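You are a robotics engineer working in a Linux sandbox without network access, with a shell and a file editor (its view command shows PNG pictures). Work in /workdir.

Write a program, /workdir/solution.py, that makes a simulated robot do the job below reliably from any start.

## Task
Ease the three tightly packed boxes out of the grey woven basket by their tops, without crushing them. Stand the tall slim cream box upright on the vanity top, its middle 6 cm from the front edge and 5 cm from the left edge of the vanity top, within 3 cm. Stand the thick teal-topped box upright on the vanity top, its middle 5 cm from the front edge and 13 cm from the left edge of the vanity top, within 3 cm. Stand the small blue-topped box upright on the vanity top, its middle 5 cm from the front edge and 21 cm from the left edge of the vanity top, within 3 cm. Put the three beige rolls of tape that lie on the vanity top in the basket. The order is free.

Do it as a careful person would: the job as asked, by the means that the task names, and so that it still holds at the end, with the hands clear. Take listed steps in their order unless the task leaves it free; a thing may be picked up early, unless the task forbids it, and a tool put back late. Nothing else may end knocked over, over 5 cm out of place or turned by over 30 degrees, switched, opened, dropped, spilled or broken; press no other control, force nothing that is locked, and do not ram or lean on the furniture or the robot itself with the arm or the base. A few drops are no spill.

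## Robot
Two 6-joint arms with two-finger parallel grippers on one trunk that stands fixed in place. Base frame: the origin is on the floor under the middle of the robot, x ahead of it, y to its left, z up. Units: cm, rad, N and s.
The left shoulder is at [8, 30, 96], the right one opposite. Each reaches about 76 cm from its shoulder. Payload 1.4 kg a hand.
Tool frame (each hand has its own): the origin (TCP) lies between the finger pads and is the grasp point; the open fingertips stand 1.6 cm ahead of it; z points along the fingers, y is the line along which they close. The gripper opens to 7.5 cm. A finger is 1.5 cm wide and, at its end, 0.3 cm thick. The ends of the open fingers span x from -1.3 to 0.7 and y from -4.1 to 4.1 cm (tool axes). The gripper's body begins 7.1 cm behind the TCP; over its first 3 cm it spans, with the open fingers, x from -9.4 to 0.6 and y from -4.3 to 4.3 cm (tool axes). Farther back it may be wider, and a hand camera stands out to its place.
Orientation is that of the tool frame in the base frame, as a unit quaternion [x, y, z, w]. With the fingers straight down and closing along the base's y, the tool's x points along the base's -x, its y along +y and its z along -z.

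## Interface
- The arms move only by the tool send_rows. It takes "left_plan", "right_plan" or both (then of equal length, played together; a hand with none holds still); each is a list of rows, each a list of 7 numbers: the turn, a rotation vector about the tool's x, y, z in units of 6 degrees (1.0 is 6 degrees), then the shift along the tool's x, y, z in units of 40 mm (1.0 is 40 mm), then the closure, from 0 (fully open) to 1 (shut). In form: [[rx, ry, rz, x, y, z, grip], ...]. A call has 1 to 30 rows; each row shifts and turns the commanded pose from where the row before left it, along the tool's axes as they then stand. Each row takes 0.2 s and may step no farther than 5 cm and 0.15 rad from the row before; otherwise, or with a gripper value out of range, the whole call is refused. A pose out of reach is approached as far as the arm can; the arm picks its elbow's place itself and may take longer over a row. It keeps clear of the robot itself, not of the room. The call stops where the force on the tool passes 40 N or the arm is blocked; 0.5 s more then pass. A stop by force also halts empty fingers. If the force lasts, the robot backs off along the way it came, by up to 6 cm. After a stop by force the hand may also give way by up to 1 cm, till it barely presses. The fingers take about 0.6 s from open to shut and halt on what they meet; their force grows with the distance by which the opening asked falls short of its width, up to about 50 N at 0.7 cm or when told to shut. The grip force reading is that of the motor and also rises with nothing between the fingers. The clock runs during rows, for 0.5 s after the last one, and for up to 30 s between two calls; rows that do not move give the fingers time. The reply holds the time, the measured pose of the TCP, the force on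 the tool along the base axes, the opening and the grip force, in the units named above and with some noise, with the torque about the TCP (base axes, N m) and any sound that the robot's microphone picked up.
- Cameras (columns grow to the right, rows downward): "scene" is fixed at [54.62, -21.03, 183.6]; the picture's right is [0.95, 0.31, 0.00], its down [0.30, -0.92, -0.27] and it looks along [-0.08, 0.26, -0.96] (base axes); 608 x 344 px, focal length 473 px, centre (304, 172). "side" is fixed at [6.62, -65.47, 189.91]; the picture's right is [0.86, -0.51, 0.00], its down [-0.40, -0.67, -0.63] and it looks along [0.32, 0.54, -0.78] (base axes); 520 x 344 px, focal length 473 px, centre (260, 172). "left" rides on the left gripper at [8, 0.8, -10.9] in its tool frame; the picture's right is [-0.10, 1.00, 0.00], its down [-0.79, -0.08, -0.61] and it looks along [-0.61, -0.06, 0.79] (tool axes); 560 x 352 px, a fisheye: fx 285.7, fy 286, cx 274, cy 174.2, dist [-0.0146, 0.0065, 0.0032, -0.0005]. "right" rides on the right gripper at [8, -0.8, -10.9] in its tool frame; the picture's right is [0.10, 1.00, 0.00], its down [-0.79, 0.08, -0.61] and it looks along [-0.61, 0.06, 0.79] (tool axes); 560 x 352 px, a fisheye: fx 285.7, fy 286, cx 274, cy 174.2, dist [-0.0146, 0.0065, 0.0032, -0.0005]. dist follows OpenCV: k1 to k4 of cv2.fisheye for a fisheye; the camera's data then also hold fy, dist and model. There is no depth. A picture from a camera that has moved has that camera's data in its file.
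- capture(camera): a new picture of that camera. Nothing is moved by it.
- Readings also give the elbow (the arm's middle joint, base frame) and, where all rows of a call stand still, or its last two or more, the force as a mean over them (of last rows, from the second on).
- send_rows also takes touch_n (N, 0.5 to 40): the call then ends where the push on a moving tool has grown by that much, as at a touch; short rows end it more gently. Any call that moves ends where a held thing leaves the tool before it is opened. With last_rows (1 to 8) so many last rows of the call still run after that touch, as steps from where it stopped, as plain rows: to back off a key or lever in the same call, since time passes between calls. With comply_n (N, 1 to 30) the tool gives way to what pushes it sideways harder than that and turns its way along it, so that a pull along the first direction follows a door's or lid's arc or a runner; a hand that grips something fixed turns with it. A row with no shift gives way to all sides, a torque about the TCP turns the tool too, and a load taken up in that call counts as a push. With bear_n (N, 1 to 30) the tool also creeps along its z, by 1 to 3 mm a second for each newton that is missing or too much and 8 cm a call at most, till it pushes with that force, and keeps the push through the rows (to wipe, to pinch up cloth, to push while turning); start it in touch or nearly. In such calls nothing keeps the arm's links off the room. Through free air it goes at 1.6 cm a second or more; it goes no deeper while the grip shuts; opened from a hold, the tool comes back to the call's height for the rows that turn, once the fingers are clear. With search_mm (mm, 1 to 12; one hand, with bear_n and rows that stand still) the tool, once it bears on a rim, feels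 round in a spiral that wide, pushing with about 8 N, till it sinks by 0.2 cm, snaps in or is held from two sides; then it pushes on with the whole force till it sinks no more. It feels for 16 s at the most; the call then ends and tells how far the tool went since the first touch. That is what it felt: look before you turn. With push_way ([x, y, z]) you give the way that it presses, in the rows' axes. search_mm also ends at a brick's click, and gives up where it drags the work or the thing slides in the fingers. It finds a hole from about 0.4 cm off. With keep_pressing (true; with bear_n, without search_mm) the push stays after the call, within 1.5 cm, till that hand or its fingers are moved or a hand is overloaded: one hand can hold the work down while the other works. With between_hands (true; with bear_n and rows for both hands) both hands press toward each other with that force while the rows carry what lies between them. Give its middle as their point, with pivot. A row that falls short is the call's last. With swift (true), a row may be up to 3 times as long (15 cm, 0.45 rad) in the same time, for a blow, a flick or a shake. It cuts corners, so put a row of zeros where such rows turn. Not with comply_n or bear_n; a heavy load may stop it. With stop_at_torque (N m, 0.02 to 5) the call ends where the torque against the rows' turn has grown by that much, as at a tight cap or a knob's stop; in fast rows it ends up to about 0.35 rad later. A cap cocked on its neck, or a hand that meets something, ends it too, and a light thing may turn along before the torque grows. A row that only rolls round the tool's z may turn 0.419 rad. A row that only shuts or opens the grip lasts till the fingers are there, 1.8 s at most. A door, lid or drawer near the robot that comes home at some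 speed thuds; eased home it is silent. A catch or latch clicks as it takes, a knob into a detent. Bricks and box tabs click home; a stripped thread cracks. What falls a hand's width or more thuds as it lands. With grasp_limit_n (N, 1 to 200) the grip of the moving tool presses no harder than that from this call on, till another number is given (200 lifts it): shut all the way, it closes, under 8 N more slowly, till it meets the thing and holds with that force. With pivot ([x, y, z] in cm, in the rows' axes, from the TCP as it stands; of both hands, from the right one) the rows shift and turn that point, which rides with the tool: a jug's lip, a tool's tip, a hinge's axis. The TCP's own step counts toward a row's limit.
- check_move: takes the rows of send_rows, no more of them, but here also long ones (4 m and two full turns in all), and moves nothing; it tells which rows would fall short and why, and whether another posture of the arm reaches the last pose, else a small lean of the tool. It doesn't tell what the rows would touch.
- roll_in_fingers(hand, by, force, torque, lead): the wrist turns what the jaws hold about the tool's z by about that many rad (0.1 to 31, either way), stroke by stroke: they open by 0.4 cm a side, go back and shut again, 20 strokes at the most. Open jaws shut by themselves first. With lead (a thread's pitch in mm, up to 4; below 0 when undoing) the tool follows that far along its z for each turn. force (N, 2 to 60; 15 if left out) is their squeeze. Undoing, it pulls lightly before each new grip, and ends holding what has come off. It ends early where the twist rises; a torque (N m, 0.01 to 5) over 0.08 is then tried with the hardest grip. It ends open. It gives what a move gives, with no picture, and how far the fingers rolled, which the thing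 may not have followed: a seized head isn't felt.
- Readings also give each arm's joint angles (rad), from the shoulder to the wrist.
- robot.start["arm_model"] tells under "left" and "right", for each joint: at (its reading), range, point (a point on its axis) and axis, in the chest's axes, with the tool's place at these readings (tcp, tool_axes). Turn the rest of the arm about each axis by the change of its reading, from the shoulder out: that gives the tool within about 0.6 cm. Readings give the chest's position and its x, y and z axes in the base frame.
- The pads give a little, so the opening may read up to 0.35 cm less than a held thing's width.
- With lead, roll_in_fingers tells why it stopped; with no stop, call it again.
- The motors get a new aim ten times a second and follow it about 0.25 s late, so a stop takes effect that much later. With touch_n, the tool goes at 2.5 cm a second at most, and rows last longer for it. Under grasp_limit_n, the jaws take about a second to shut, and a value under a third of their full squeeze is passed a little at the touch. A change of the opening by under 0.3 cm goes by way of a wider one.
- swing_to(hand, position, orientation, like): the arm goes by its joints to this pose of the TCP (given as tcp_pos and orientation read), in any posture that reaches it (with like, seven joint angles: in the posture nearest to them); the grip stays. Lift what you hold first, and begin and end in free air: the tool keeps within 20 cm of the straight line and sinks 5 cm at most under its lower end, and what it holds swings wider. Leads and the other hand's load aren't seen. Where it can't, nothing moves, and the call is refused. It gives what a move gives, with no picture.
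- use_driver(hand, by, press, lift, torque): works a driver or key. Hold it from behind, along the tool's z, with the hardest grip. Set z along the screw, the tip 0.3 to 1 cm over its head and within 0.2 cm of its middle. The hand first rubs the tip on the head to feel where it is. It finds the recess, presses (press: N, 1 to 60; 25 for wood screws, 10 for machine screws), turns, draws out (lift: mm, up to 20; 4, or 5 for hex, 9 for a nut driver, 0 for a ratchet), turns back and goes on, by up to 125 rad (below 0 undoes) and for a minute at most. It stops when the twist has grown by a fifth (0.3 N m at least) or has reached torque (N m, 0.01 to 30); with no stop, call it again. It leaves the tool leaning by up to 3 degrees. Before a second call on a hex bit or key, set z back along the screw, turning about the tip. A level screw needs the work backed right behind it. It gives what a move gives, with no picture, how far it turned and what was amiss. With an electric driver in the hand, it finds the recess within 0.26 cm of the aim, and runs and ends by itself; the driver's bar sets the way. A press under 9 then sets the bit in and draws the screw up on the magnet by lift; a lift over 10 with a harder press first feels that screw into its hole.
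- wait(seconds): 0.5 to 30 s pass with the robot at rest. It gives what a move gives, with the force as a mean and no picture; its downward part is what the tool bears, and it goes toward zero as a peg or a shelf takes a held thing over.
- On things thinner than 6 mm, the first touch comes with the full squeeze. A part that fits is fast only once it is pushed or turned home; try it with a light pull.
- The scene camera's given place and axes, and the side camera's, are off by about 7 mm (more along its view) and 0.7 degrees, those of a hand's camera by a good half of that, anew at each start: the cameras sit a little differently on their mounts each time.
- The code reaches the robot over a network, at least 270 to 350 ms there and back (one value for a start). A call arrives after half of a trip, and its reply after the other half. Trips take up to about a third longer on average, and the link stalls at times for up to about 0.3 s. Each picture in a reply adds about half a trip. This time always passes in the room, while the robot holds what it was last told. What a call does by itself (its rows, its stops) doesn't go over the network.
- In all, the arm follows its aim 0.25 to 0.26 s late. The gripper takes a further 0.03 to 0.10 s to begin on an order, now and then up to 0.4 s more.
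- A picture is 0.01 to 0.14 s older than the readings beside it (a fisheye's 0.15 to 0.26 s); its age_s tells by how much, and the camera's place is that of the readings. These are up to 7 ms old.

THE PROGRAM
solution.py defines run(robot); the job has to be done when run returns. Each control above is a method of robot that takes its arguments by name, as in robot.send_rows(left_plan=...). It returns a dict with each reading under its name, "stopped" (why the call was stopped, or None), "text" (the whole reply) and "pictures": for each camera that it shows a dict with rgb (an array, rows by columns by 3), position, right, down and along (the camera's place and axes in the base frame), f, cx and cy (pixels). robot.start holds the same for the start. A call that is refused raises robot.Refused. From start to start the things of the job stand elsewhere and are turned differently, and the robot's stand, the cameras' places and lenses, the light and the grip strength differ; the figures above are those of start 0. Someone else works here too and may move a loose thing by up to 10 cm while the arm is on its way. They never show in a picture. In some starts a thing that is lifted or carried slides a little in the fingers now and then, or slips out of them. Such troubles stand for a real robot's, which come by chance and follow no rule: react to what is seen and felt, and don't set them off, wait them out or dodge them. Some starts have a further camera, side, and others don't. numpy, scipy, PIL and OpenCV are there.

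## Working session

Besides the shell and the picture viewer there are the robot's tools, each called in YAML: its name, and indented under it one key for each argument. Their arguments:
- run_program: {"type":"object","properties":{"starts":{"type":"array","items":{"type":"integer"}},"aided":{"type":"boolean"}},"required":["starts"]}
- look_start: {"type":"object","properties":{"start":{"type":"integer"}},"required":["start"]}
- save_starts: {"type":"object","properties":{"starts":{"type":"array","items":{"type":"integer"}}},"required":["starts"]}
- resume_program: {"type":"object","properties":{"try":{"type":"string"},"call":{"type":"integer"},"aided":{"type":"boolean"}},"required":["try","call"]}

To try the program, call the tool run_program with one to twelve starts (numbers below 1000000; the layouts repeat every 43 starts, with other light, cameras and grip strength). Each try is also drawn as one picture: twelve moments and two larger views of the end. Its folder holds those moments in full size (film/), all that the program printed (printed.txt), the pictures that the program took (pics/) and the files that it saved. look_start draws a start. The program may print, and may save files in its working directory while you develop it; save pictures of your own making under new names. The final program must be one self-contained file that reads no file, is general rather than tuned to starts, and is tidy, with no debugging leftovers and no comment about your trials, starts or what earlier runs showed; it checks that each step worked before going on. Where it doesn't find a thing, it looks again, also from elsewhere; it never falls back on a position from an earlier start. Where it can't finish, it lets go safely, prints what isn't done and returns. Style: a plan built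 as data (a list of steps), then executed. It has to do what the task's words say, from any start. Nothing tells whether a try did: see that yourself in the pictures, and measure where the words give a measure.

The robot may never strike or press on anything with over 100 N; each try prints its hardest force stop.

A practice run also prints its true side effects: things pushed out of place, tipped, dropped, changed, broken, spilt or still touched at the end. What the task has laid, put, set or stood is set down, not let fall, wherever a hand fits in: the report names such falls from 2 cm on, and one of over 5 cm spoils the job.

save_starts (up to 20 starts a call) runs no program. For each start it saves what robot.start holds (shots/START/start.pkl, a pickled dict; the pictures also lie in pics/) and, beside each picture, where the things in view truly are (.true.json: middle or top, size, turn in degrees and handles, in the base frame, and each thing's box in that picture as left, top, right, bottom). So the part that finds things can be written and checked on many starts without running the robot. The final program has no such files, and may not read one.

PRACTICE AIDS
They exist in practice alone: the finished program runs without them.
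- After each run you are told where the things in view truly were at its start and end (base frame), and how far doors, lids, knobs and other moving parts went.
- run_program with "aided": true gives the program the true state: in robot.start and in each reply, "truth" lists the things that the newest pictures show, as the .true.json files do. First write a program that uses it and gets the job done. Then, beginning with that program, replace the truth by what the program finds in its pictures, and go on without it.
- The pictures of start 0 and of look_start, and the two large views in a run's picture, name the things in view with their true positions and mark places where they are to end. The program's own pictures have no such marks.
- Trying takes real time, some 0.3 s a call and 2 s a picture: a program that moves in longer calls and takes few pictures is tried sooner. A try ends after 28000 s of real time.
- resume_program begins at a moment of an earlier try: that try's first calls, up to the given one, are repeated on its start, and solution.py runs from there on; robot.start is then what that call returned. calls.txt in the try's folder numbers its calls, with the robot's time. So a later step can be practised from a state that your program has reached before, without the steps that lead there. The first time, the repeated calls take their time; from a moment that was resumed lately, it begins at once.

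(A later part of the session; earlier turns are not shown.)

```bash
cd /workdir; cat > summ.py <<'E'
import json,pickle,glob,sys
import numpy as np
for s in range(0,60):
    t=json.load(open(f'shots/{s}/pics/000_scene.true.json'))['things']
    d=pickle.load(open(f'shots/{s}/start.pkl','rb'))
    v=[x for x in t if 'vanity' in x['name']]
    v=v[0]['top'] if v else None
    fr=v[0]-14; le=v[1]+11.5
    b=[x for x in t if 'basket' in x['name']][0]
    r=[x for x in t if 'roll' in x['name']]
    oth=[x['name'] for x in t if not any(k in x['name'] for k in ['box','roll','basket','vanity','brush','dustpan','candle','first aid','spray','sachet'])]
    print(s,int('side' in d['pictures']), np.round(d['pictures']['scene']['position']).astype(int), 'F,L',fr,le,'bask',round(b['centre'][0]-fr,1),round(le-b['centre'][1],1),b['yaw'],[(round(x['centre'][0]-fr,1),round(le-x['centre'][1],1)) for x in r],np.round(d['left_tcp_pos']).astype(int),np.round(d['right_tcp_pos']).astype(int),oth)
E
python3 summ.py
python3 - <<'E'
from PIL import Image
import numpy as np
for name,rng in (('a',range(0,12)),('b',range(12,24))):
    ims=[Image.open(f'/workdir/shots/{s}/pics/000_scene.png') for s in rng]
    W,H=608,344
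    M=Image.new('RGB',(W*3,H*4))
    for i,im in enumerate(ims): M.paste(im,((i%3)*W,(i//3)*H))
    M.save(f'/tmp/m_{name}.png')
E
```

```text
0 1 [ 55 -21 184] F,L 52.0 20.0 bask 15.2 17.5 -90.0 [(8.5, 27.5), (2.7, 28.5), (2.6, 35.5)] [31 30 88] [ 40 -30  88] []
1 1 [ 30   9 183] F,L 52.0 25.0 bask 15.2 16.4 -90.0 [(8.5, 26.4), (2.7, 27.4), (2.5, 34.4)] [31 30 89] [ 40 -30  89] ['squeezed toothpaste tube']
2 1 [ 47 -12 185] F,L 52.0 25.0 bask 15.2 17.5 -90.0 [(8.5, 27.5), (2.7, 28.5), (2.6, 38.3)] [31 30 89] [ 40 -30  88] ['squeezed toothpaste tube']
3 1 [ 24  -8 181] F,L 52.0 25.0 bask 15.2 17.5 -90.0 [(8.5, 27.5), (2.7, 28.5), (2.4, 36.7)] [31 30 89] [ 40 -30  89] ['squeezed toothpaste tube']
4 1 [ 31 -27 177] F,L 47.0 25.0 bask 15.2 17.5 -90.0 [(8.5, 27.5), (2.7, 28.5), (3.9, 35.7)] [31 30 77] [ 39 -30  89] ['squeezed toothpaste tube', 'squeezed toothpaste tube cap']
5 1 [ 56  12 186] F,L 52.0 25.0 bask 16.3 17.4 -90.0 [(9.6, 27.5), (3.8, 28.5), (1.6, 40.8)] [31 30 88] [ 40 -30  88] ['squeezed toothpaste tube']
6 1 [ 35   6 185] F,L 57.0 25.0 bask 15.2 16.1 -90.0 [(8.5, 26.1), (2.7, 27.1), (2.7, 33.1)] [31 30 89] [ 40 -30  88] []
7 1 [ 50  -7 183] F,L 47.0 25.0 bask 15.2 17.5 -90.0 [(8.5, 27.5), (2.7, 28.5), (2.1, 36.3)] [31 30 77] [ 40 -30  88] ['squeezed toothpaste tube', 'squeezed toothpaste tube cap']
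8 1 [ 47   4 186] F,L 52.0 30.0 bask 15.2 17.5 -90.0 [(8.5, 27.5), (2.7, 28.5), (2.1, 35.6)] [31 30 89] [ 40 -30  89] ['squeezed toothpaste tube', 'squeezed toothpaste tube cap']
9 1 [ 25  -6 182] F,L 52.0 25.0 bask 15.2 17.5 -90.0 [(8.5, 27.5), (2.7, 28.5), (3.0, 36.0)] [31 30 88] [ 40 -30  88] ['squeezed toothpaste tube']
10 1 [ 18   5 178] F,L 47.0 25.0 bask 15.2 17.5 -90.0 [(8.5, 27.5), (2.7, 28.5), (3.3, 36.3)] [31 30 77] [ 39 -30  88] ['squeezed toothpaste tube', 'squeezed toothpaste tube cap']
11 0 [ 57 -17 178] F,L 47.0 30.0 bask 15.2 17.5 -90.0 [(8.5, 27.5), (2.7, 28.5), (2.3, 36.8)] [39 22 89] [ 40 -30  88] ['squeezed toothpaste tube', 'squeezed toothpaste tube cap']
12 1 [ 29  -2 184] F,L 57.0 20.0 bask 15.2 17.5 -90.0 [(8.5, 27.5), (2.7, 28.5), (2.0, 36.2)] [31 30 89] [ 40 -30  88] []
13 1 [ 60 -17 184] F,L 52.0 25.0 bask 16.4 17.4 -90.0 [(9.7, 27.5), (3.9, 28.5), (2.2, 36.1)] [31 30 88] [ 40 -30  88] ['squeezed toothpaste tube']
14 1 [ 55 -18 185] F,L 52.0 25.0 bask 15.2 17.5 -90.0 [(8.5, 27.5), (1.9, 28.2), (3.7, 36.3)] [31 30 88] [ 40 -30  88] ['squeezed toothpaste tube']
15 1 [ 36 -26 182] F,L 57.0 20.0 bask 15.2 16.5 -90.0 [(8.5, 26.5), (2.7, 27.5), (2.7, 33.5)] [31 30 89] [ 40 -30  88] []
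16 1 [ 45  -5 186] F,L 52.0 20.0 bask 15.2 17.5 -90.0 [(8.5, 27.5), (2.7, 28.5), (2.0, 35.7)] [30 30 89] [ 40 -30  88] []
17 1 [ 36  11 182] F,L 47.0 25.0 bask 15.2 16.0 -90.0 [(8.5, 26.0), (2.7, 27.0), (2.4, 38.0)] [31 30 77] [ 40 -30  88] ['squeezed toothpaste tube', 'squeezed toothpaste tube cap']
18 1 [ 82 -11 184] F,L 57.0 30.0 bask 15.2 16.0 -90.0 [(8.5, 26.0), (2.7, 27.0), (3.9, 33.9)] [31 30 89] [ 40 -30  88] ['squeezed toothpaste tube', 'squeezed toothpaste tube cap']
19 1 [ 66  -5 186] F,L 52.0 20.0 bask 15.2 17.5 -90.0 [(8.5, 27.5), (2.7, 28.5), (2.6, 35.7)] [31 30 89] [ 40 -30  88] []
20 1 [ 64  -4 186] F,L 52.0 30.0 bask 15.2 17.5 -90.0 [(8.5, 27.5), (2.7, 28.5), (2.6, 37.7)] [31 30 88] [ 40 -30  88] ['squeezed toothpaste tube', 'squeezed toothpaste tube cap']
21 1 [ 23  -1 181] F,L 52.0 20.0 bask 15.2 17.5 -90.0 [(8.5, 27.5), (2.7, 28.5), (2.1, 38.9)] [31 30 88] [ 40 -30  88] []
22 1 [ 34  16 181] F,L 47.0 25.0 bask 15.2 17.5 -90.0 [(8.5, 27.5), (2.7, 28.5), (2.7, 36.2)] [30 30 77] [ 40 -30  89] ['squeezed toothpaste tube', 'squeezed toothpaste tube cap']
23 1 [ 57 -13 186] F,L 52.0 30.0 bask 15.2 16.2 -90.0 [(8.5, 26.2), (2.7, 27.2), (2.6, 34.7)] [31 30 88] [ 40 -30  88] ['squeezed toothpaste tube', 'squeezed toothpaste tube cap']
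24 1 [ 64 -30 181] F,L 52.0 15.0 bask 15.2 16.6 -90.0 [(8.5, 26.6), (2.7, 27.6), (3.5, 36.0)] [30 30 89] [ 40 -30  88] []
25 1 [ 32   5 182] F,L 47.0 25.0 bask 15.2 16.6 -90.0 [(8.5, 26.6), (2.7, 27.6), (2.7, 33.6)] [31 30 77] [ 40 -30  89] ['squeezed toothpaste tube', 'squeezed toothpaste tube cap']
26 1 [ 57 -20 184] F,L 52.0 25.0 bask 15.2 17.5 -90.0 [(8.5, 27.5), (2.7, 28.5), (2.8, 36.2)] [31 30 88] [ 40 -30  88] ['squeezed toothpaste tube']
27 1 [ 46  -7 186] F,L 52.0 20.0 bask 15.2 16.3 -90.0 [(8.5, 26.3), (2.7, 27.3), (2.8, 35.0)] [31 30 89] [ 40 -30  88] []
28 1 [ 61   1 186] F,L 52.0 20.0 bask 15.2 15.8 -90.0 [(8.5, 25.8), (2.7, 26.8), (2.9, 35.3)] [30 30 89] [ 40 -30  88] []
29 1 [ 65   4 185] F,L 52.0 25.0 bask 15.2 17.5 -90.0 [(8.5, 27.5), (2.7, 28.5), (2.1, 36.3)] [31 30 89] [ 40 -30  88] ['squeezed toothpaste tube']
30 1 [ 74  -4 186] F,L 57.0 30.0 bask 15.2 16.1 -90.0 [(8.5, 26.1), (2.7, 27.1), (2.7, 33.1)] [31 30 89] [ 39 -30  88] ['squeezed toothpaste tube']
31 1 [ 70  13 184] F,L 52.0 25.0 bask 15.2 17.5 -90.0 [(8.5, 27.5), (2.7, 28.5), (2.8, 37.2)] [31 30 89] [ 40 -30  88] ['squeezed toothpaste tube']
32 1 [ 16  10 176] F,L 47.0 25.0 bask 15.2 17.5 -90.0 [(8.5, 27.5), (2.7, 28.5), (2.0, 40.1)] [31 30 77] [ 40 -30  88] ['squeezed toothpaste tube', 'squeezed toothpaste tube cap']
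33 1 [ 23 -36 212] F,L 52.0 25.0 bask 15.2 17.5 -90.0 [(8.5, 27.5), (2.7, 28.5), (3.6, 35.4)] [31 30 89] [ 40 -30  88] ['squeezed toothpaste tube']
34 1 [ 48  20 184] F,L 52.0 30.0 bask 15.2 16.4 -90.0 [(8.5, 26.4), (2.7, 27.4), (2.6, 35.9)] [31 30 88] [ 40 -30  88] ['squeezed toothpaste tube', 'squeezed toothpaste tube cap']
35 1 [ 23 -20 177] F,L 47.0 20.0 bask 15.2 16.0 -90.0 [(8.5, 26.0), (2.7, 27.0), (2.7, 37.4)] [30 30 77] [ 40 -30  89] []
36 1 [ 33 -26 180] F,L 52.0 25.0 bask 15.2 16.7 -90.0 [(8.5, 26.7), (2.7, 27.7), (2.4, 34.9)] [31 30 88] [ 40 -30  88] ['squeezed toothpaste tube']
37 1 [ 33 -29 177] F,L 47.0 25.0 bask 15.2 16.2 -90.0 [(8.5, 26.2), (2.7, 27.2), (2.7, 33.2)] [31 30 77] [ 40 -30  88] ['squeezed toothpaste tube', 'squeezed toothpaste tube cap']
38 1 [ 66 -22 183] F,L 52.0 25.0 bask 15.2 17.5 -90.0 [(8.5, 27.5), (2.7, 28.5), (2.6, 36.8)] [31 30 88] [ 40 -30  88] ['squeezed toothpaste tube']
39 0 [ 47  11 186] F,L 52.0 30.0 bask 15.2 17.5 -90.0 [(8.5, 27.5), (2.7, 28.5), (2.6, 37.4)] [30 30 89] [ 40 -30  88] ['squeezed toothpaste tube', 'squeezed toothpaste tube cap']
40 1 [ 34 -16 183] F,L 52.0 30.0 bask 15.2 17.5 -90.0 [(8.5, 27.5), (2.7, 28.5), (3.5, 36.4)] [31 30 88] [ 40 -30  88] ['squeezed toothpaste tube', 'squeezed toothpaste tube cap']
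41 1 [ 33  -7 184] F,L 52.0 20.0 bask 15.2 16.0 -90.0 [(8.5, 26.0), (2.7, 27.0), (2.7, 33.0)] [31 30 89] [ 40 -30  88] []
42 1 [ 63 -31 180] F,L 52.0 20.0 bask 15.2 16.0 -90.0 [(8.5, 26.0), (2.7, 27.0), (2.7, 33.0)] [30 30 89] [ 40 -30  88] []
43 1 [ 31  -1 184] F,L 52.0 20.0 bask 15.2 17.5 -90.0 [(8.5, 27.5), (2.7, 28.5), (2.6, 35.5)] [31 30 89] [ 40 -30  88] []
44 1 [ 43   0 186] F,L 52.0 25.0 bask 15.2 16.4 -90.0 [(8.5, 26.4), (2.7, 27.4), (2.5, 34.4)] [31 30 89] [ 40 -30  89] ['squeezed toothpaste tube']
45 1 [ 62   3 186] F,L 52.0 25.0 bask 15.2 17.5 -90.0 [(8.5, 27.5), (2.7, 28.5), (2.6, 38.3)] [31 30 89] [ 40 -30  88] ['squeezed toothpaste tube']
46 1 [ 22  -8 180] F,L 52.0 25.0 bask 15.2 17.5 -90.0 [(8.5, 27.5), (2.7, 28.5), (2.4, 36.7)] [31 30 89] [ 40 -30  88] ['squeezed toothpaste tube']
47 1 [ 23  11 179] F,L 47.0 25.0 bask 15.2 17.5 -90.0 [(8.5, 27.5), (2.7, 28.5), (3.9, 35.7)] [31 30 77] [ 40 -30  88] ['squeezed toothpaste tube', 'squeezed toothpaste tube cap']
48 1 [ 58   9 186] F,L 52.0 25.0 bask 16.3 17.4 -90.0 [(9.6, 27.5), (3.8, 28.5), (1.6, 40.8)] [31 30 89] [ 40 -30  88] ['squeezed toothpaste tube']
49 1 [ 41   9 187] F,L 57.0 25.0 bask 15.2 16.1 -90.0 [(8.5, 26.1), (2.7, 27.1), (2.7, 33.1)] [31 30 88] [ 40 -30  88] []
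50 1 [ 29 -10 180] F,L 47.0 25.0 bask 15.2 17.5 -90.0 [(8.5, 27.5), (2.7, 28.5), (2.1, 36.3)] [31 30 77] [ 40 -30  88] ['squeezed toothpaste tube', 'squeezed toothpaste tube cap']
51 1 [ 29 -24 179] F,L 52.0 30.0 bask 15.2 17.5 -90.0 [(8.5, 27.5), (2.7, 28.5), (2.1, 35.6)] [31 30 89] [ 40 -30  88] ['squeezed toothpaste tube', 'squeezed toothpaste tube cap']
52 1 [ 61  10 186] F,L 52.0 25.0 bask 15.2 17.5 -90.0 [(8.5, 27.5), (2.7, 28.5), (3.0, 36.0)] [31 30 88] [ 40 -30  88] ['squeezed toothpaste tube']
53 1 [ 26 -22 178] F,L 47.0 25.0 bask 15.2 17.5 -90.0 [(8.5, 27.5), (2.7, 28.5), (3.3, 36.3)] [31 30 77] [ 39 -30  88] ['squeezed toothpaste tube', 'squeezed toothpaste tube cap']
54 1 [ 55   2 180] F,L 47.0 30.0 bask 15.2 17.5 -90.0 [(8.5, 27.5), (2.7, 28.5), (2.3, 36.8)] [39 22 89] [ 40 -30  88] ['squeezed toothpaste tube', 'squeezed toothpaste tube cap']
55 1 [ 67 -17 186] F,L 57.0 20.0 bask 15.2 17.5 -90.0 [(8.5, 27.5), (2.7, 28.5), (2.0, 36.2)] [31 30 89] [ 40 -30  88] []
56 1 [ 64  11 220] F,L 52.0 25.0 bask 16.4 17.4 -90.0 [(9.7, 27.5), (3.9, 28.5), (2.2, 36.1)] [31 30 88] [ 40 -30  88] ['squeezed toothpaste tube']
57 1 [ 42   3 186] F,L 52.0 25.0 bask 15.2 17.5 -90.0 [(8.5, 27.5), (1.9, 28.2), (3.7, 36.3)] [31 30 88] [ 39 -30  88] ['squeezed toothpaste tube']
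58 1 [ 53 -18 186] F,L 57.0 20.0 bask 15.2 16.5 -90.0 [(8.5, 26.5), (2.7, 27.5), (2.7, 33.5)] [31 30 89] [ 40 -30  89] []
59 1 [ 34   1 185] F,L 52.0 20.0 bask 15.2 17.5 -90.0 [(8.5, 27.5), (2.7, 28.5), (2.0, 35.7)] [30 30 89] [ 40 -30  88] []
```

View /tmp/m_a.png

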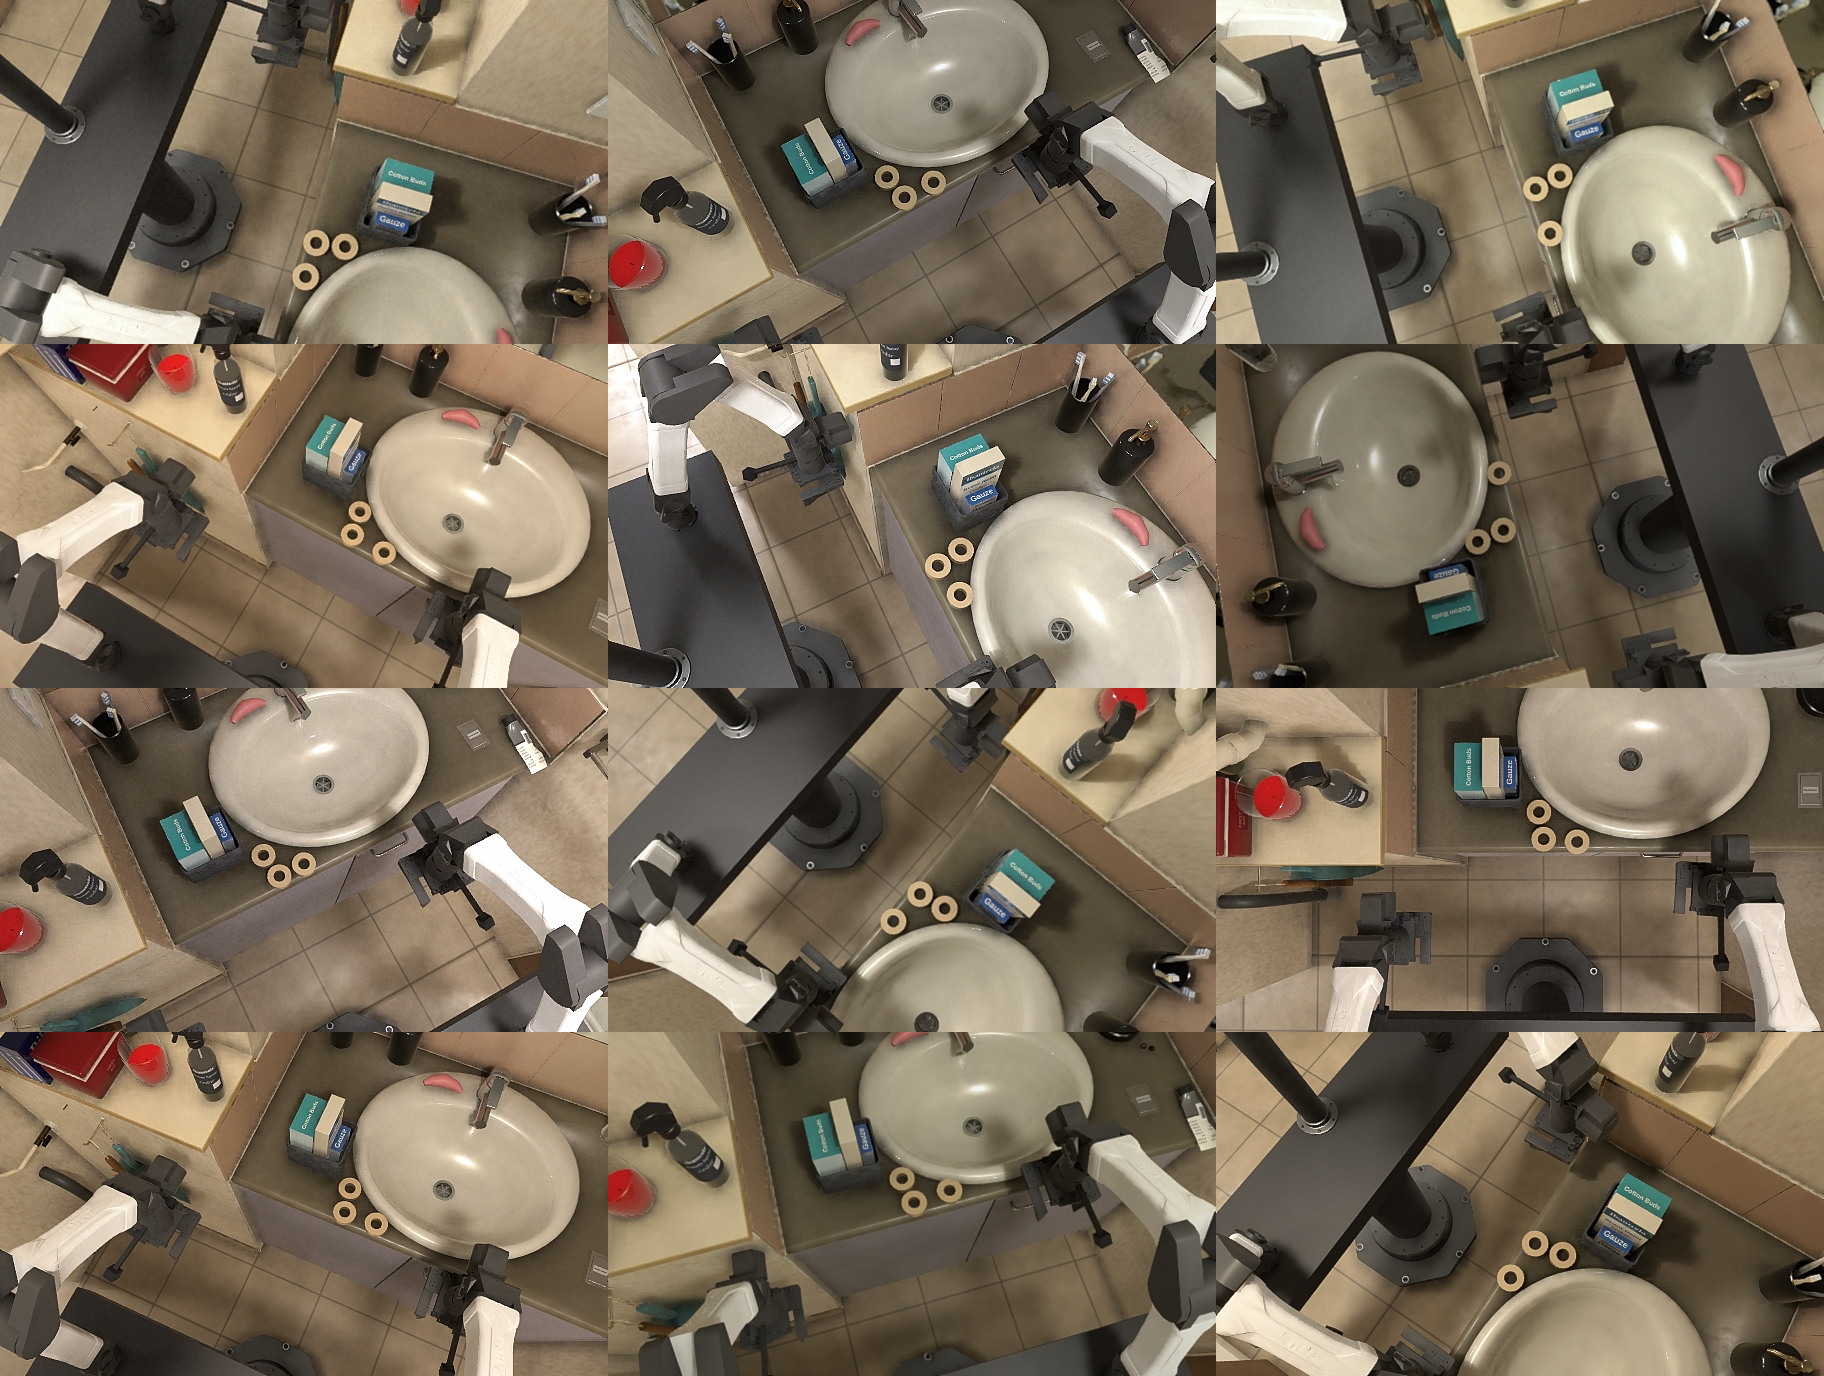

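```bash
cd /workdir; python3 - <<'E'
from PIL import Image
import numpy as np,os
ims=[Image.open(f'/workdir/shots/{s}/pics/000_side.png') for s in [0,1,2,3,4,5,6,7,8]]
W,H=520,344
M=Image.new('RGB',(W*3,H*3))
for i,im in enumerate(ims): M.paste(im,((i%3)*W,(i//3)*H))
M.save(f'/tmp/m_a.png')
E
```

```text
(no output)
```

View /tmp/m_a.png

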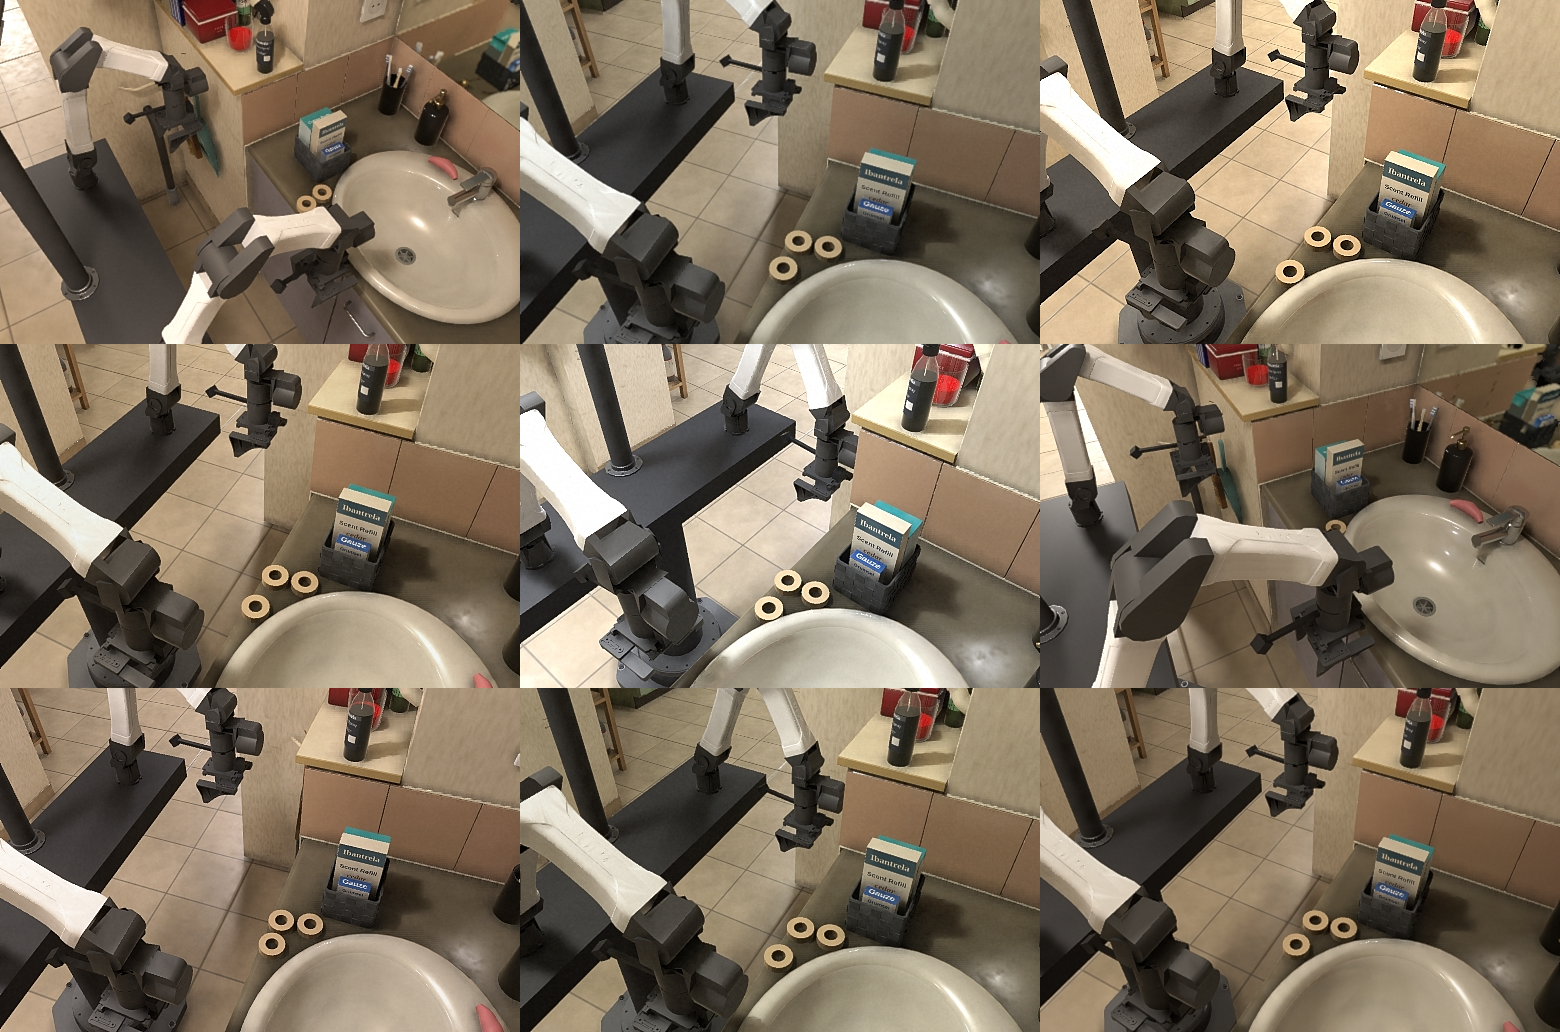

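```bash
mkdir -p /workdir/dev && cd /workdir/dev && cat > kin.py <<'E'
import numpy as np
from scipy.spatial.transform import Rotation as Rot

def rotv(v): return Rot.from_rotvec(v).as_matrix()
def logR(R): return Rot.from_matrix(R).as_rotvec()
def Rz(a): return rotv([0,0,a])
def Ry(a): return rotv([0,a,0])
def Rx(a): return rotv([a,0,0])
DOWN=np.diag([-1.,1,-1])
def toolR(az,tilt,roll=0):
    """azimuth of fingers, tilt from the vertical, roll about tool z (deg)"""
    return Rz(np.radians(az))@Ry(-np.radians(tilt))@DOWN@Rz(np.radians(roll))
USED=[0,1,3,4,5,6]
class Chain:
    def __init__(s,m,chest):
        s.at=np.array(m['at'])[USED]; s.rng=np.array(m['range'])[USED]
        s.pt=np.array(m['point'])[USED]+chest
        ax=np.array(m['axis'])[USED]; s.ax=ax/np.linalg.norm(ax,axis=1)[:,None]
        s.p0=np.array(m['tcp'])+chest
        u,_,vt=np.linalg.svd(np.array(m['tool_axes']).T); s.R0=u@vt
    def fk(s,q,full=False):
        R=np.eye(3); t=np.zeros(3); pts=[];axs=[]
        for i in range(6):
            pts.append(R@s.pt[i]+t); axs.append(R@s.ax[i])
            Ri=rotv(s.ax[i]*(q[i]-s.at[i]))
            t=t+R@(s.pt[i]-Ri@s.pt[i]); R=R@Ri
        p=R@s.p0+t; Rt=R@s.R0
        return (p,Rt,np.array(pts),np.array(axs)) if full else (p,Rt)
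E
python3 - <<'E'
import pickle,sys
sys.path.insert(0,'/workdir/dev')
from kin import *
np.set_printoptions(precision=3,suppress=True,linewidth=150)
for s in (0,4,11):
  d=pickle.load(open(f'/workdir/shots/{s}/start.pkl','rb'))
  for h in ('left','right'):
    c=Chain(d['arm_model'][h],np.array([0,0,96.]))
    q=np.array([0,0,np.pi/2,0,np.pi/2,0])
    p,R,pts,axs=c.fk(q,True)
    print(s,h,p,R.T.ravel()); print(np.c_[pts,axs])
E
```

```text
0 left [ 56.531  30.    124.   ] [ 0. -0. -1. -0.  1. -0.  1.  0.  0.]
[[  6.     30.     91.91    0.      0.     -1.   ]
 [  8.     30.001  96.     -0.      1.      0.   ]
 [  8.006  29.994 122.401  -0.      1.     -0.   ]
 [ 32.504  29.998 128.394  -0.      1.     -0.   ]
 [ 39.905  30.    132.349   0.      0.      1.   ]
 [ 43.435  30.001 128.393  -1.     -0.     -0.   ]]
0 right [ 56.534 -29.995 124.001] [ 0. -0. -1. -0.  1. -0.  1.  0.  0.]
[[  6.    -30.     91.91    0.      0.      1.   ]
 [  8.    -29.999  96.     -0.      1.      0.   ]
 [  8.004 -29.994 122.404  -0.      1.     -0.   ]
 [ 32.5   -29.994 128.402  -0.      1.      0.   ]
 [ 39.906 -30.002 132.354   0.      0.     -1.   ]
 [ 43.431 -29.999 128.4     1.      0.      0.   ]]
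4 left [ 56.531  29.993 123.992] [-0. -0. -1.  0.  1. -0.  1. -0. -0.]
[[  6.     30.     91.91    0.      0.     -1.   ]
 [  8.     30.     96.      0.      1.      0.   ]
 [  8.005  29.995 122.401   0.      1.     -0.   ]
 [ 32.507  29.998 128.394   0.      1.      0.   ]
 [ 39.9    29.997 132.342   0.     -0.      1.   ]
 [ 43.437  29.998 128.392  -1.      0.      0.   ]]
4 right [ 56.539 -30.    124.002] [-0.  0. -1. -0.  1.  0.  1.  0. -0.]
[[  6.    -30.     91.91    0.      0.      1.   ]
 [  8.    -29.998  96.     -0.      1.      0.   ]
 [  8.006 -29.999 122.399  -0.      1.     -0.   ]
 [ 32.503 -30.001 128.404  -0.      1.     -0.   ]
 [ 39.902 -29.997 132.352  -0.     -0.     -1.   ]
 [ 43.434 -29.998 128.399   1.      0.      0.   ]]
11 left [ 56.531  30.003 123.997] [-0. -0. -1.  0.  1. -0.  1. -0. -0.]
[[  6.     30.     91.91    0.      0.     -1.   ]
 [  8.002  30.001  96.      0.      1.      0.   ]
 [  7.999  29.999 122.394   0.      1.      0.   ]
 [ 32.494  29.998 128.398   0.      1.     -0.   ]
 [ 39.896  29.999 132.354   0.     -0.      1.   ]
 [ 43.425  30.004 128.4    -1.      0.      0.   ]]
11 right [ 56.53  -29.998 124.002] [ 0.  0. -1.  0.  1.  0.  1. -0.  0.]
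[[  6.    -30.     91.91    0.      0.      1.   ]
 [  8.    -29.996  96.      0.      1.      0.   ]
 [  8.    -30.001 122.399   0.      1.      0.   ]
 [ 32.5   -30.    128.404   0.      1.      0.   ]
 [ 39.899 -30.002 132.353   0.     -0.     -1.   ]
 [ 43.431 -30.005 128.399   1.     -0.      0.   ]]
```

```bash
cd /workdir/dev && cat >> kin.py <<'E'

SIDE={'left':1,'right':-1}
UPPER=26.4; FORE=np.hypot(24.5,6.0); FOREA=np.arctan2(6.0,24.5); L4=7.4; WZ=16.63; WX=4.4
RNG=np.array([[-2.58309, 3.01942], [-1.53589, 2.05949], [0.03491, 3.05433], [-1.53589, 1.53589], [0.03491, 3.10669], [-2.05949, 2.05949]])
def ik(hand,p,R):
    """returns q, reach (shoulder to J4)"""
    sg=SIDE[hand]
    W=p-WZ*R[:,2]-WX*R[:,0]-np.array([6,30*sg,96.])
    az=np.arctan2(W[1],W[0]); Rl=Rz(-az)@R; z=Rl[:,2]
    yaw=np.arcsin(np.clip(z[1],-1,1)); pitch=np.arctan2(-z[2],z[0])
    r=np.hypot(W[0],W[1])-2-L4*np.cos(pitch); h=W[2]+L4*np.sin(pitch)
    d=np.hypot(r,h)
    c=(d*d-UPPER**2-FORE**2)/(2*UPPER*FORE)
    bend=np.arccos(np.clip(c,-1,1))
    q2=np.arctan2(r,h)-np.arctan2(FORE*np.sin(bend),UPPER+FORE*np.cos(bend))
    q3=bend+FOREA
    q4=pitch-q2-(q3-np.pi/2)
    R0=Ry(pitch)@Rz(yaw)@np.array([[0,0,1.],[0,1,0],[-1,0,0]])
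    M=R0.T@Rl; roll=np.arctan2(M[1,0],M[0,0])
    return np.array([-sg*az,q2,q3,q4,np.pi/2+sg*yaw,-sg*roll]),d
E
python3 - <<'E'
import pickle,sys
sys.path.insert(0,'/workdir/dev')
from kin import *
np.set_printoptions(precision=3,suppress=True,linewidth=150)
d=pickle.load(open(f'/workdir/shots/0/start.pkl','rb'))
for h in ('left','right'):
    c=Chain(d['arm_model'][h],np.array([0,0,96.]))
    q=np.array([0.3,0.5,1.2,0.4,1.2,0.7]); p,R=c.fk(q); print(ik(h,p,R))
def mint(h,p,az=None,roll=0,dmax=51.2):
    a=np.degrees(np.arctan2(p[1]-30*SIDE[h],p[0]-6)) if az is None else az
    for t in range(0,100):
        q,d=ik(h,np.array(p,float),toolR(a,t,roll))
        if d<dmax and (q>RNG[:,0]).all() and (q<RNG[:,1]).all(): return t
    return -1
for F,L in [(47,20),(47,25),(47,30),(52,15),(52,20),(52,25),(52,30),(57,20),(57,25),(57,30)]:
    out=[]
    for h in ('left','right'):
        B=(F+15.2,L-17.5)
        out.append(f"{h}: cream {mint(h,[B[0]-2,B[1]-1.3,102],0)} teal {mint(h,[B[0]-2,B[1]+3.1,98],0)} gauze {mint(h,[B[0]-1,B[1]-4.2,94.8],0)} bask {mint(h,[B[0],B[1],88])}/{mint(h,[B[0],B[1],88],None,90)} goals {mint(h,[F+4,L-5,102],0)} {mint(h,[F+3,L-13,98],0)} {mint(h,[F+4,L-21,94],0)} rolls {mint(h,[F+8.5,L-27.5,86])} {mint(h,[F+2.7,L-28.5,86])} {mint(h,[F+2.5,L-37,86])}")
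    print(F,L,*out,sep=' | ')
E
```

```text
(array([0.3, 0.5, 1.2, 0.4, 1.2, 0.7]), np.float64(45.796233761548805))
(array([0.3, 0.5, 1.2, 0.4, 1.2, 0.7]), np.float64(45.797910950166376))
47 | 20 | left: cream 53 teal 43 gauze 51 bask 38/29 goals 21 21 29 rolls 36 27 41 | right: cream 56 teal 59 gauze 46 bask 44/34 goals 68 43 26 rolls 18 5 0
47 | 25 | left: cream 47 teal 38 gauze 44 bask 34/24 goals 18 15 21 rolls 29 20 32 | right: cream 65 teal 69 gauze 54 bask 50/41 goals 81 54 34 rolls 23 11 1
47 | 30 | left: cream 42 teal 34 gauze 38 bask 30/20 goals 16 11 15 rolls 23 13 25 | right: cream 75 teal 83 gauze 63 bask 58/49 goals -1 67 44 rolls 29 17 6
52 | 15 | left: cream 71 teal 59 gauze 72 bask 55/46 goals 35 37 47 rolls 53 44 59 | right: cream 59 teal 61 gauze 51 bask 49/40 goals 65 43 29 rolls 25 12 6
52 | 20 | left: cream 63 teal 53 gauze 62 bask 49/40 goals 31 31 39 rolls 46 36 49 | right: cream 66 teal 70 gauze 57 bask 55/46 goals 76 52 36 rolls 29 16 9
52 | 25 | left: cream 57 teal 48 gauze 55 bask 44/35 goals 28 26 32 rolls 39 29 41 | right: cream 75 teal 82 gauze 65 bask 62/53 goals 96 63 44 rolls 34 21 12
52 | 30 | left: cream 52 teal 44 gauze 49 bask 41/31 goals 26 22 26 rolls 34 23 33 | right: cream 89 teal -1 gauze 76 bask 72/64 goals -1 75 54 rolls 39 27 17
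57 | 20 | left: cream 74 teal 64 gauze 76 bask 62/53 goals 41 41 49 rolls 57 46 60 | right: cream 79 teal 85 gauze 69 bask 69/61 goals 88 61 46 rolls 40 26 20
57 | 25 | left: cream 67 teal 59 gauze 67 bask 57/48 goals 38 36 42 rolls 50 39 51 | right: cream 92 teal -1 gauze 80 bask 80/74 goals -1 72 54 rolls 44 31 23
57 | 30 | left: cream 62 teal 55 gauze 60 bask 53/43 goals 36 32 36 rolls 44 33 43 | right: cream -1 teal -1 gauze -1 bask -1/-1 goals -1 89 64 rolls 50 36 27
```

```bash
cd /workdir/dev && cat > arm0.py <<'E'
import pickle, os, time
class Arm:
    def __init__(s,robot,hand,log):
        s.r=robot; s.h=hand; s.log=log; s.upd(robot.start); s.cp,s.cR=s.p.copy(),s.R.copy(); s.grip=0.
    def upd(s,d):
        s.d=d; s.p=np.array(d[s.h+'_tcp_pos'],float); s.R=Rot.from_quat(d[s.h+'_orientation']).as_matrix()
        s.q=np.array(d[s.h+'_joint angles'])[USED]; s.gap=d[s.h+'_finger_gap']; s.F=np.array(d[s.h+'_ft_force'])
    def rows(s,p,R,step=3.,turn=0.12,grip=None,still=0):
        g=s.grip if grip is None else grip
        w=logR(s.cR.T@R); n=int(max(1,np.ceil(np.linalg.norm(p-s.cp)/step),np.ceil(np.linalg.norm(w)/turn)))
        out=[]; Rk=s.cR.copy()
        for i in range(n):
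            out.append([*(w/n/np.radians(6)),*(Rk.T@(p-s.cp)/n/4),g]); Rk=Rk@rotv(w/n)
        return [[float(v) for v in r] for r in out]+[[0,0,0,0,0,0,g]]*still
    def move(s,p,R=None,step=3.,turn=0.12,grip=None,still=0,tag='',**kw):
        p=np.array(p,float); R=s.cR if R is None else R
        rows=s.rows(p,R,step,turn,grip,still)
        for i in range(0,len(rows),30):
            d=s.r.send_rows(**{s.h+'_plan':rows[i:i+30]},**kw); s.upd(d)
            if d['stopped']: break
        if grip is not None: s.grip=grip
        s.cp,s.cR=(s.p.copy(),s.R.copy()) if d['stopped'] else (p,R)
        print(s.h,tag,'t',d['time_s'],'cmd',p.round(2),'err',(s.p-p).round(2),np.degrees(logR(s.R@R.T)).round(1),'F',s.F,'gap',s.gap,'gf',d[s.h+'_grasp_force'],'stop',d['stopped'],list(d.get('pictures',{})))
        return d
LOG=[]
def snap(robot,cam,tag):
    d=robot.capture(camera=cam); LOG.append((tag,cam,d)); return d
def savelog(): pickle.dump(LOG,open('log.pkl','wb'))
E
cat > ex1.py <<'E'
def run(robot):
    np.set_printoptions(suppress=True)
    print(os.getcwd(), os.path.exists('/workdir/dev'), [m for m in dir(robot) if not m.startswith('_')])
    print(robot.start.keys()); print(robot.start.get('truth'))
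    L=Arm(robot,'left',LOG); R=Arm(robot,'right',LOG)
    d=L.move([32,22,110],toolR(0,45)); print(d['text']); print(d.keys())
    d=L.move(L.cp,still=2); d=L.move(L.cp,still=2); d=L.move(L.cp,still=2)
    d=robot.check_move(left_plan=L.rows(np.array([90,10,100.]),toolR(0,60),step=5)); print(d)
    d=snap(robot,'left','a'); print(d['text']); print(d.keys())
    L.move([42,8,115],toolR(0,90))
    R.move([40,-25,110],toolR(0,45))
    R.move([33,-14,125],toolR(90,125))
    snap(robot,'right','b'); snap(robot,'scene','b'); snap(robot,'side','b')
    L.move([42,8,115],toolR(0,90,90))
    snap(robot,'right','c'); snap(robot,'scene','c'); snap(robot,'side','c')
    L.move([42,8,115],toolR(0,90,90),grip=1,still=4)
    snap(robot,'right','d'); snap(robot,'left','d')
    L.move([42,8,115],toolR(0,90,-90),grip=0)
    snap(robot,'right','e'); snap(robot,'scene','e')
    R.move([35,-30,110],toolR(0,45))
    L.move([42,8,112],toolR(0,90,0))
    L.move([52,6,110],toolR(0,80,0)); snap(robot,'left','f')
    L.move([58,6,109],toolR(0,62,0)); snap(robot,'left','g'); snap(robot,'scene','g'); snap(robot,'side','g')
    savelog()
E
cat kin.py arm0.py ex1.py > ../solution.py
```

```text
(no output)
```

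run_program:
  starts: [2]
  aided: true

```text
start 2: the program ran to its end; ended at 48 s after 30 calls; force stops 0; side effects: none; picture: runs/004_start2/film.png
truly, at the start (base frame, cm): scent refill box middle [67.2, 6.2, 94.5], turned 0.0 degrees; vanity top left end top [66.0, 13.5, 85.0], turned -90.0 degrees; cotton buds box middle [67.2, 10.6, 92.8], turned 0.0 degrees; gauze box middle [67.2, 3.3, 90.3], turned 0.0 degrees; plaster tape roll middle [60.5, -2.5, 85.8], turned -90.0 degrees; woven basket middle [67.2, 7.5, 89.4], turned -90.0 degrees; plaster tape roll middle [54.7, -3.5, 85.8], turned -90.0 degrees; plaster tape roll middle [54.6, -13.3, 85.8], turned -3.0 degrees; hand brush middle [45.2, 53.2, 74.8], turned -90.0 degrees; dustpan middle [48.2, 53.2, 73.6], turned -90.0 degrees; candle glass middle [59.8, 40.8, 111.7], turned -90.0 degrees; hand cream sachet middle [65.0, -60.0, 85.2], turned -90.0 degrees; first aid tin middle [56.2, 51.8, 111.1], turned -90.0 degrees; room spray bottle middle [60.4, 28.3, 117.9], turned -160.0 degrees; squeezed toothpaste tube middle [56.9, -69.0, 85.9], turned -90.0 degrees; first aid tin lid middle [56.2, 51.8, 115.5], turned to -0.0 degrees (shut 0.0, open 100.0)
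truly, at the end (base frame, cm): scent refill box middle [67.2, 6.2, 94.5], turned 0.0 degrees; vanity top left end top [66.0, 13.5, 85.0], turned -90.0 degrees; cotton buds box middle [67.2, 10.6, 92.8], turned 0.0 degrees; gauze box middle [67.2, 3.3, 90.3], turned 0.0 degrees; plaster tape roll middle [60.5, -2.5, 85.8], turned -90.0 degrees; woven basket middle [67.2, 7.5, 89.4], turned -90.0 degrees; plaster tape roll middle [54.7, -3.5, 85.8], turned -90.0 degrees; plaster tape roll middle [54.6, -13.3, 85.8], turned -3.0 degrees; room spray bottle middle [60.4, 28.3, 117.9], turned -160.0 degrees; spray trigger middle [59.5, 30.8, 123.8], turned to -0.0 degrees (shut 0.0, open 22.0); candle glass middle [59.8, 40.8, 111.7], turned -90.0 degrees; toothbrush middle [97.5, 13.7, 94.6], turned -129.0 degrees; soap dispenser pump middle [99.2, -1.0, 102.9], slid to -0.0 (shut 0.0, open 1.4); toothbrush middle [98.4, 17.7, 94.4], turned 88.0 degrees
truly, parts that move: first aid tin lid turns from 0 (shut) to 100 (open) degrees: -0 at the start, -0 to -0 on the way, -0 at the end; green purge knob turns from 0 (shut) to 90 (open) degrees: 0 at the start, 0 to 0 on the way, 0 at the end; spray trigger turns from 0 (shut) to 22 (open) degrees: -0 at the start, -0 to -0 on the way, -0 at the end; soap dispenser pump slides from 0 (shut) to 14 (open) mm: -0 at the start, -0 to -0 on the way, -0 at the end
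e': 'plaster tape roll', 'centre': [54.7, -3.5, 85.8], 'size': [5.2, 5.2, 1.6], 'yaw': -90.0, 'tilt': 0, 'foot_top_z': [85.0, 86.6]}, {'name': 'plaster tape roll', 'centre': [54.6, -13.3, 85.8], 'size': [5.2, 5.2, 1.6], 'yaw': -3.0, 'tilt': 0, 'foot_top_z': [85.0, 86.6]}, {'name': 'room spray bottle', 'centre': [60.4, 28.3, 117.9], 'size': [4.8, 5.4, 20.2], 'yaw': -160.0, 'tilt': 0, 'foot_top_z': [107.8, 128.0]}, {'name': 'candle glass', 'centre': [59.8, 40.8, 111.7], 'size': [8.0, 7.8, 7.8], 'yaw': -90.0, 'tilt': 0, 'foot_top_z': [107.8, 115.6]}, {'name': 'first aid tin', 'centre': [56.2, 51.8, 111.1], 'size': [10.6, 12.2, 6.6], 'yaw': -90.0, 'tilt': 0, 'foot_top_z': [107.8, 114.4]}, {'name': 'first aid tin lid', 'centre': [56.2, 51.8, 115.5], 'handles': [[50.1, 51.8, 115.4]], 'moves': 'turns', 'axis': [0.0, 1.0, 0.0], 'pivot': [62.4, 51.8, 114.4], 'now': -0.0, 'shut_open': [0.0, 100.0]}, {'name': 'hand cream sachet', 'centre': [65.0, -60.0, 85.2], 'size': [5.0, 7.6, 0.4], 'yaw': -90.0, 'tilt': 0, 'foot_top_z': [85.0, 85.4]}, {'name': 'squeezed toothpaste tube', 'centre': [56.9, -69.0, 85.9], 'size': [4.5, 3.0, 14.2], 'yaw': -90.0, 'tilt': 83, 'foot_top_z': [83.5, 88.2]}], 'pictures': {}}
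taken
dict_keys(['stopped', 'text', 'taken', 'truth', 'pictures'])
left  t 10.0 cmd [ 42.   8. 115.] err [-0.09  0.08  0.35] [-0.6 -0.3 -0.1] F [1.  0.5 2.8] gap 7.49 gf 0.0 stop None []
right  t 12.6 cmd [ 40. -25. 110.] err [-0.05  0.08 -0.61] [-0.1  1.5  0.1] F [ 3.2 -1.1  0.8] gap 7.49 gf 0.1 stop None []
right  t 16.2 cmd [ 33. -14. 125.] err [ 1.25 -2.16 -2.9 ] [-12.4  12.  -15. ] F [-1.2  0.6  0.2] gap 7.49 gf 0.1 stop None []
left  t 21.5 cmd [ 42.   8. 115.] err [0.07 0.13 0.35] [-0.8 -0.1  0. ] F [0.  1.5 2. ] gap 7.49 gf 0.1 stop None []
left  t 25.6 cmd [ 42.   8. 115.] err [0.06 0.13 0.33] [-0.8 -0.1  0. ] F [ 0.4 -0.5  1.8] gap 0.0 gf 42.2 stop None []
left  t 33.0 cmd [ 42.   8. 115.] err [-0.04 -0.04  0.04] [ 0.8 -0.   0.1] F [ 1.3 -2.   1.7] gap 7.49 gf 0.0 stop None []
right  t 38.4 cmd [ 35. -30. 110.] err [-5.91 -4.47  0.99] [-12.4  12.4 -14.3] F [-0.3 -1.1 -1.2] gap 7.49 gf 0.0 stop None []
left  t 42.0 cmd [ 42.   8. 112.] err [-0.14  0.18 -0.38] [0.  0.4 0. ] F [-1.9  3.  -1.1] gap 7.49 gf 0.1 stop None []
left  t 43.7 cmd [ 52.   6. 110.] err [-0.3   0.21  0.14] [ 0.1 -0.5 -0.2] F [-5.3  4.3 -3.4] gap 7.49 gf 0.0 stop None []
left  t 45.7 cmd [ 58.   6. 109.] err [-0.19 -0.07  0.45] [ 0.1 -0.7  0.1] F [-6.3  3.8 -5.3] gap 7.49 gf 0.0 stop None []
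```

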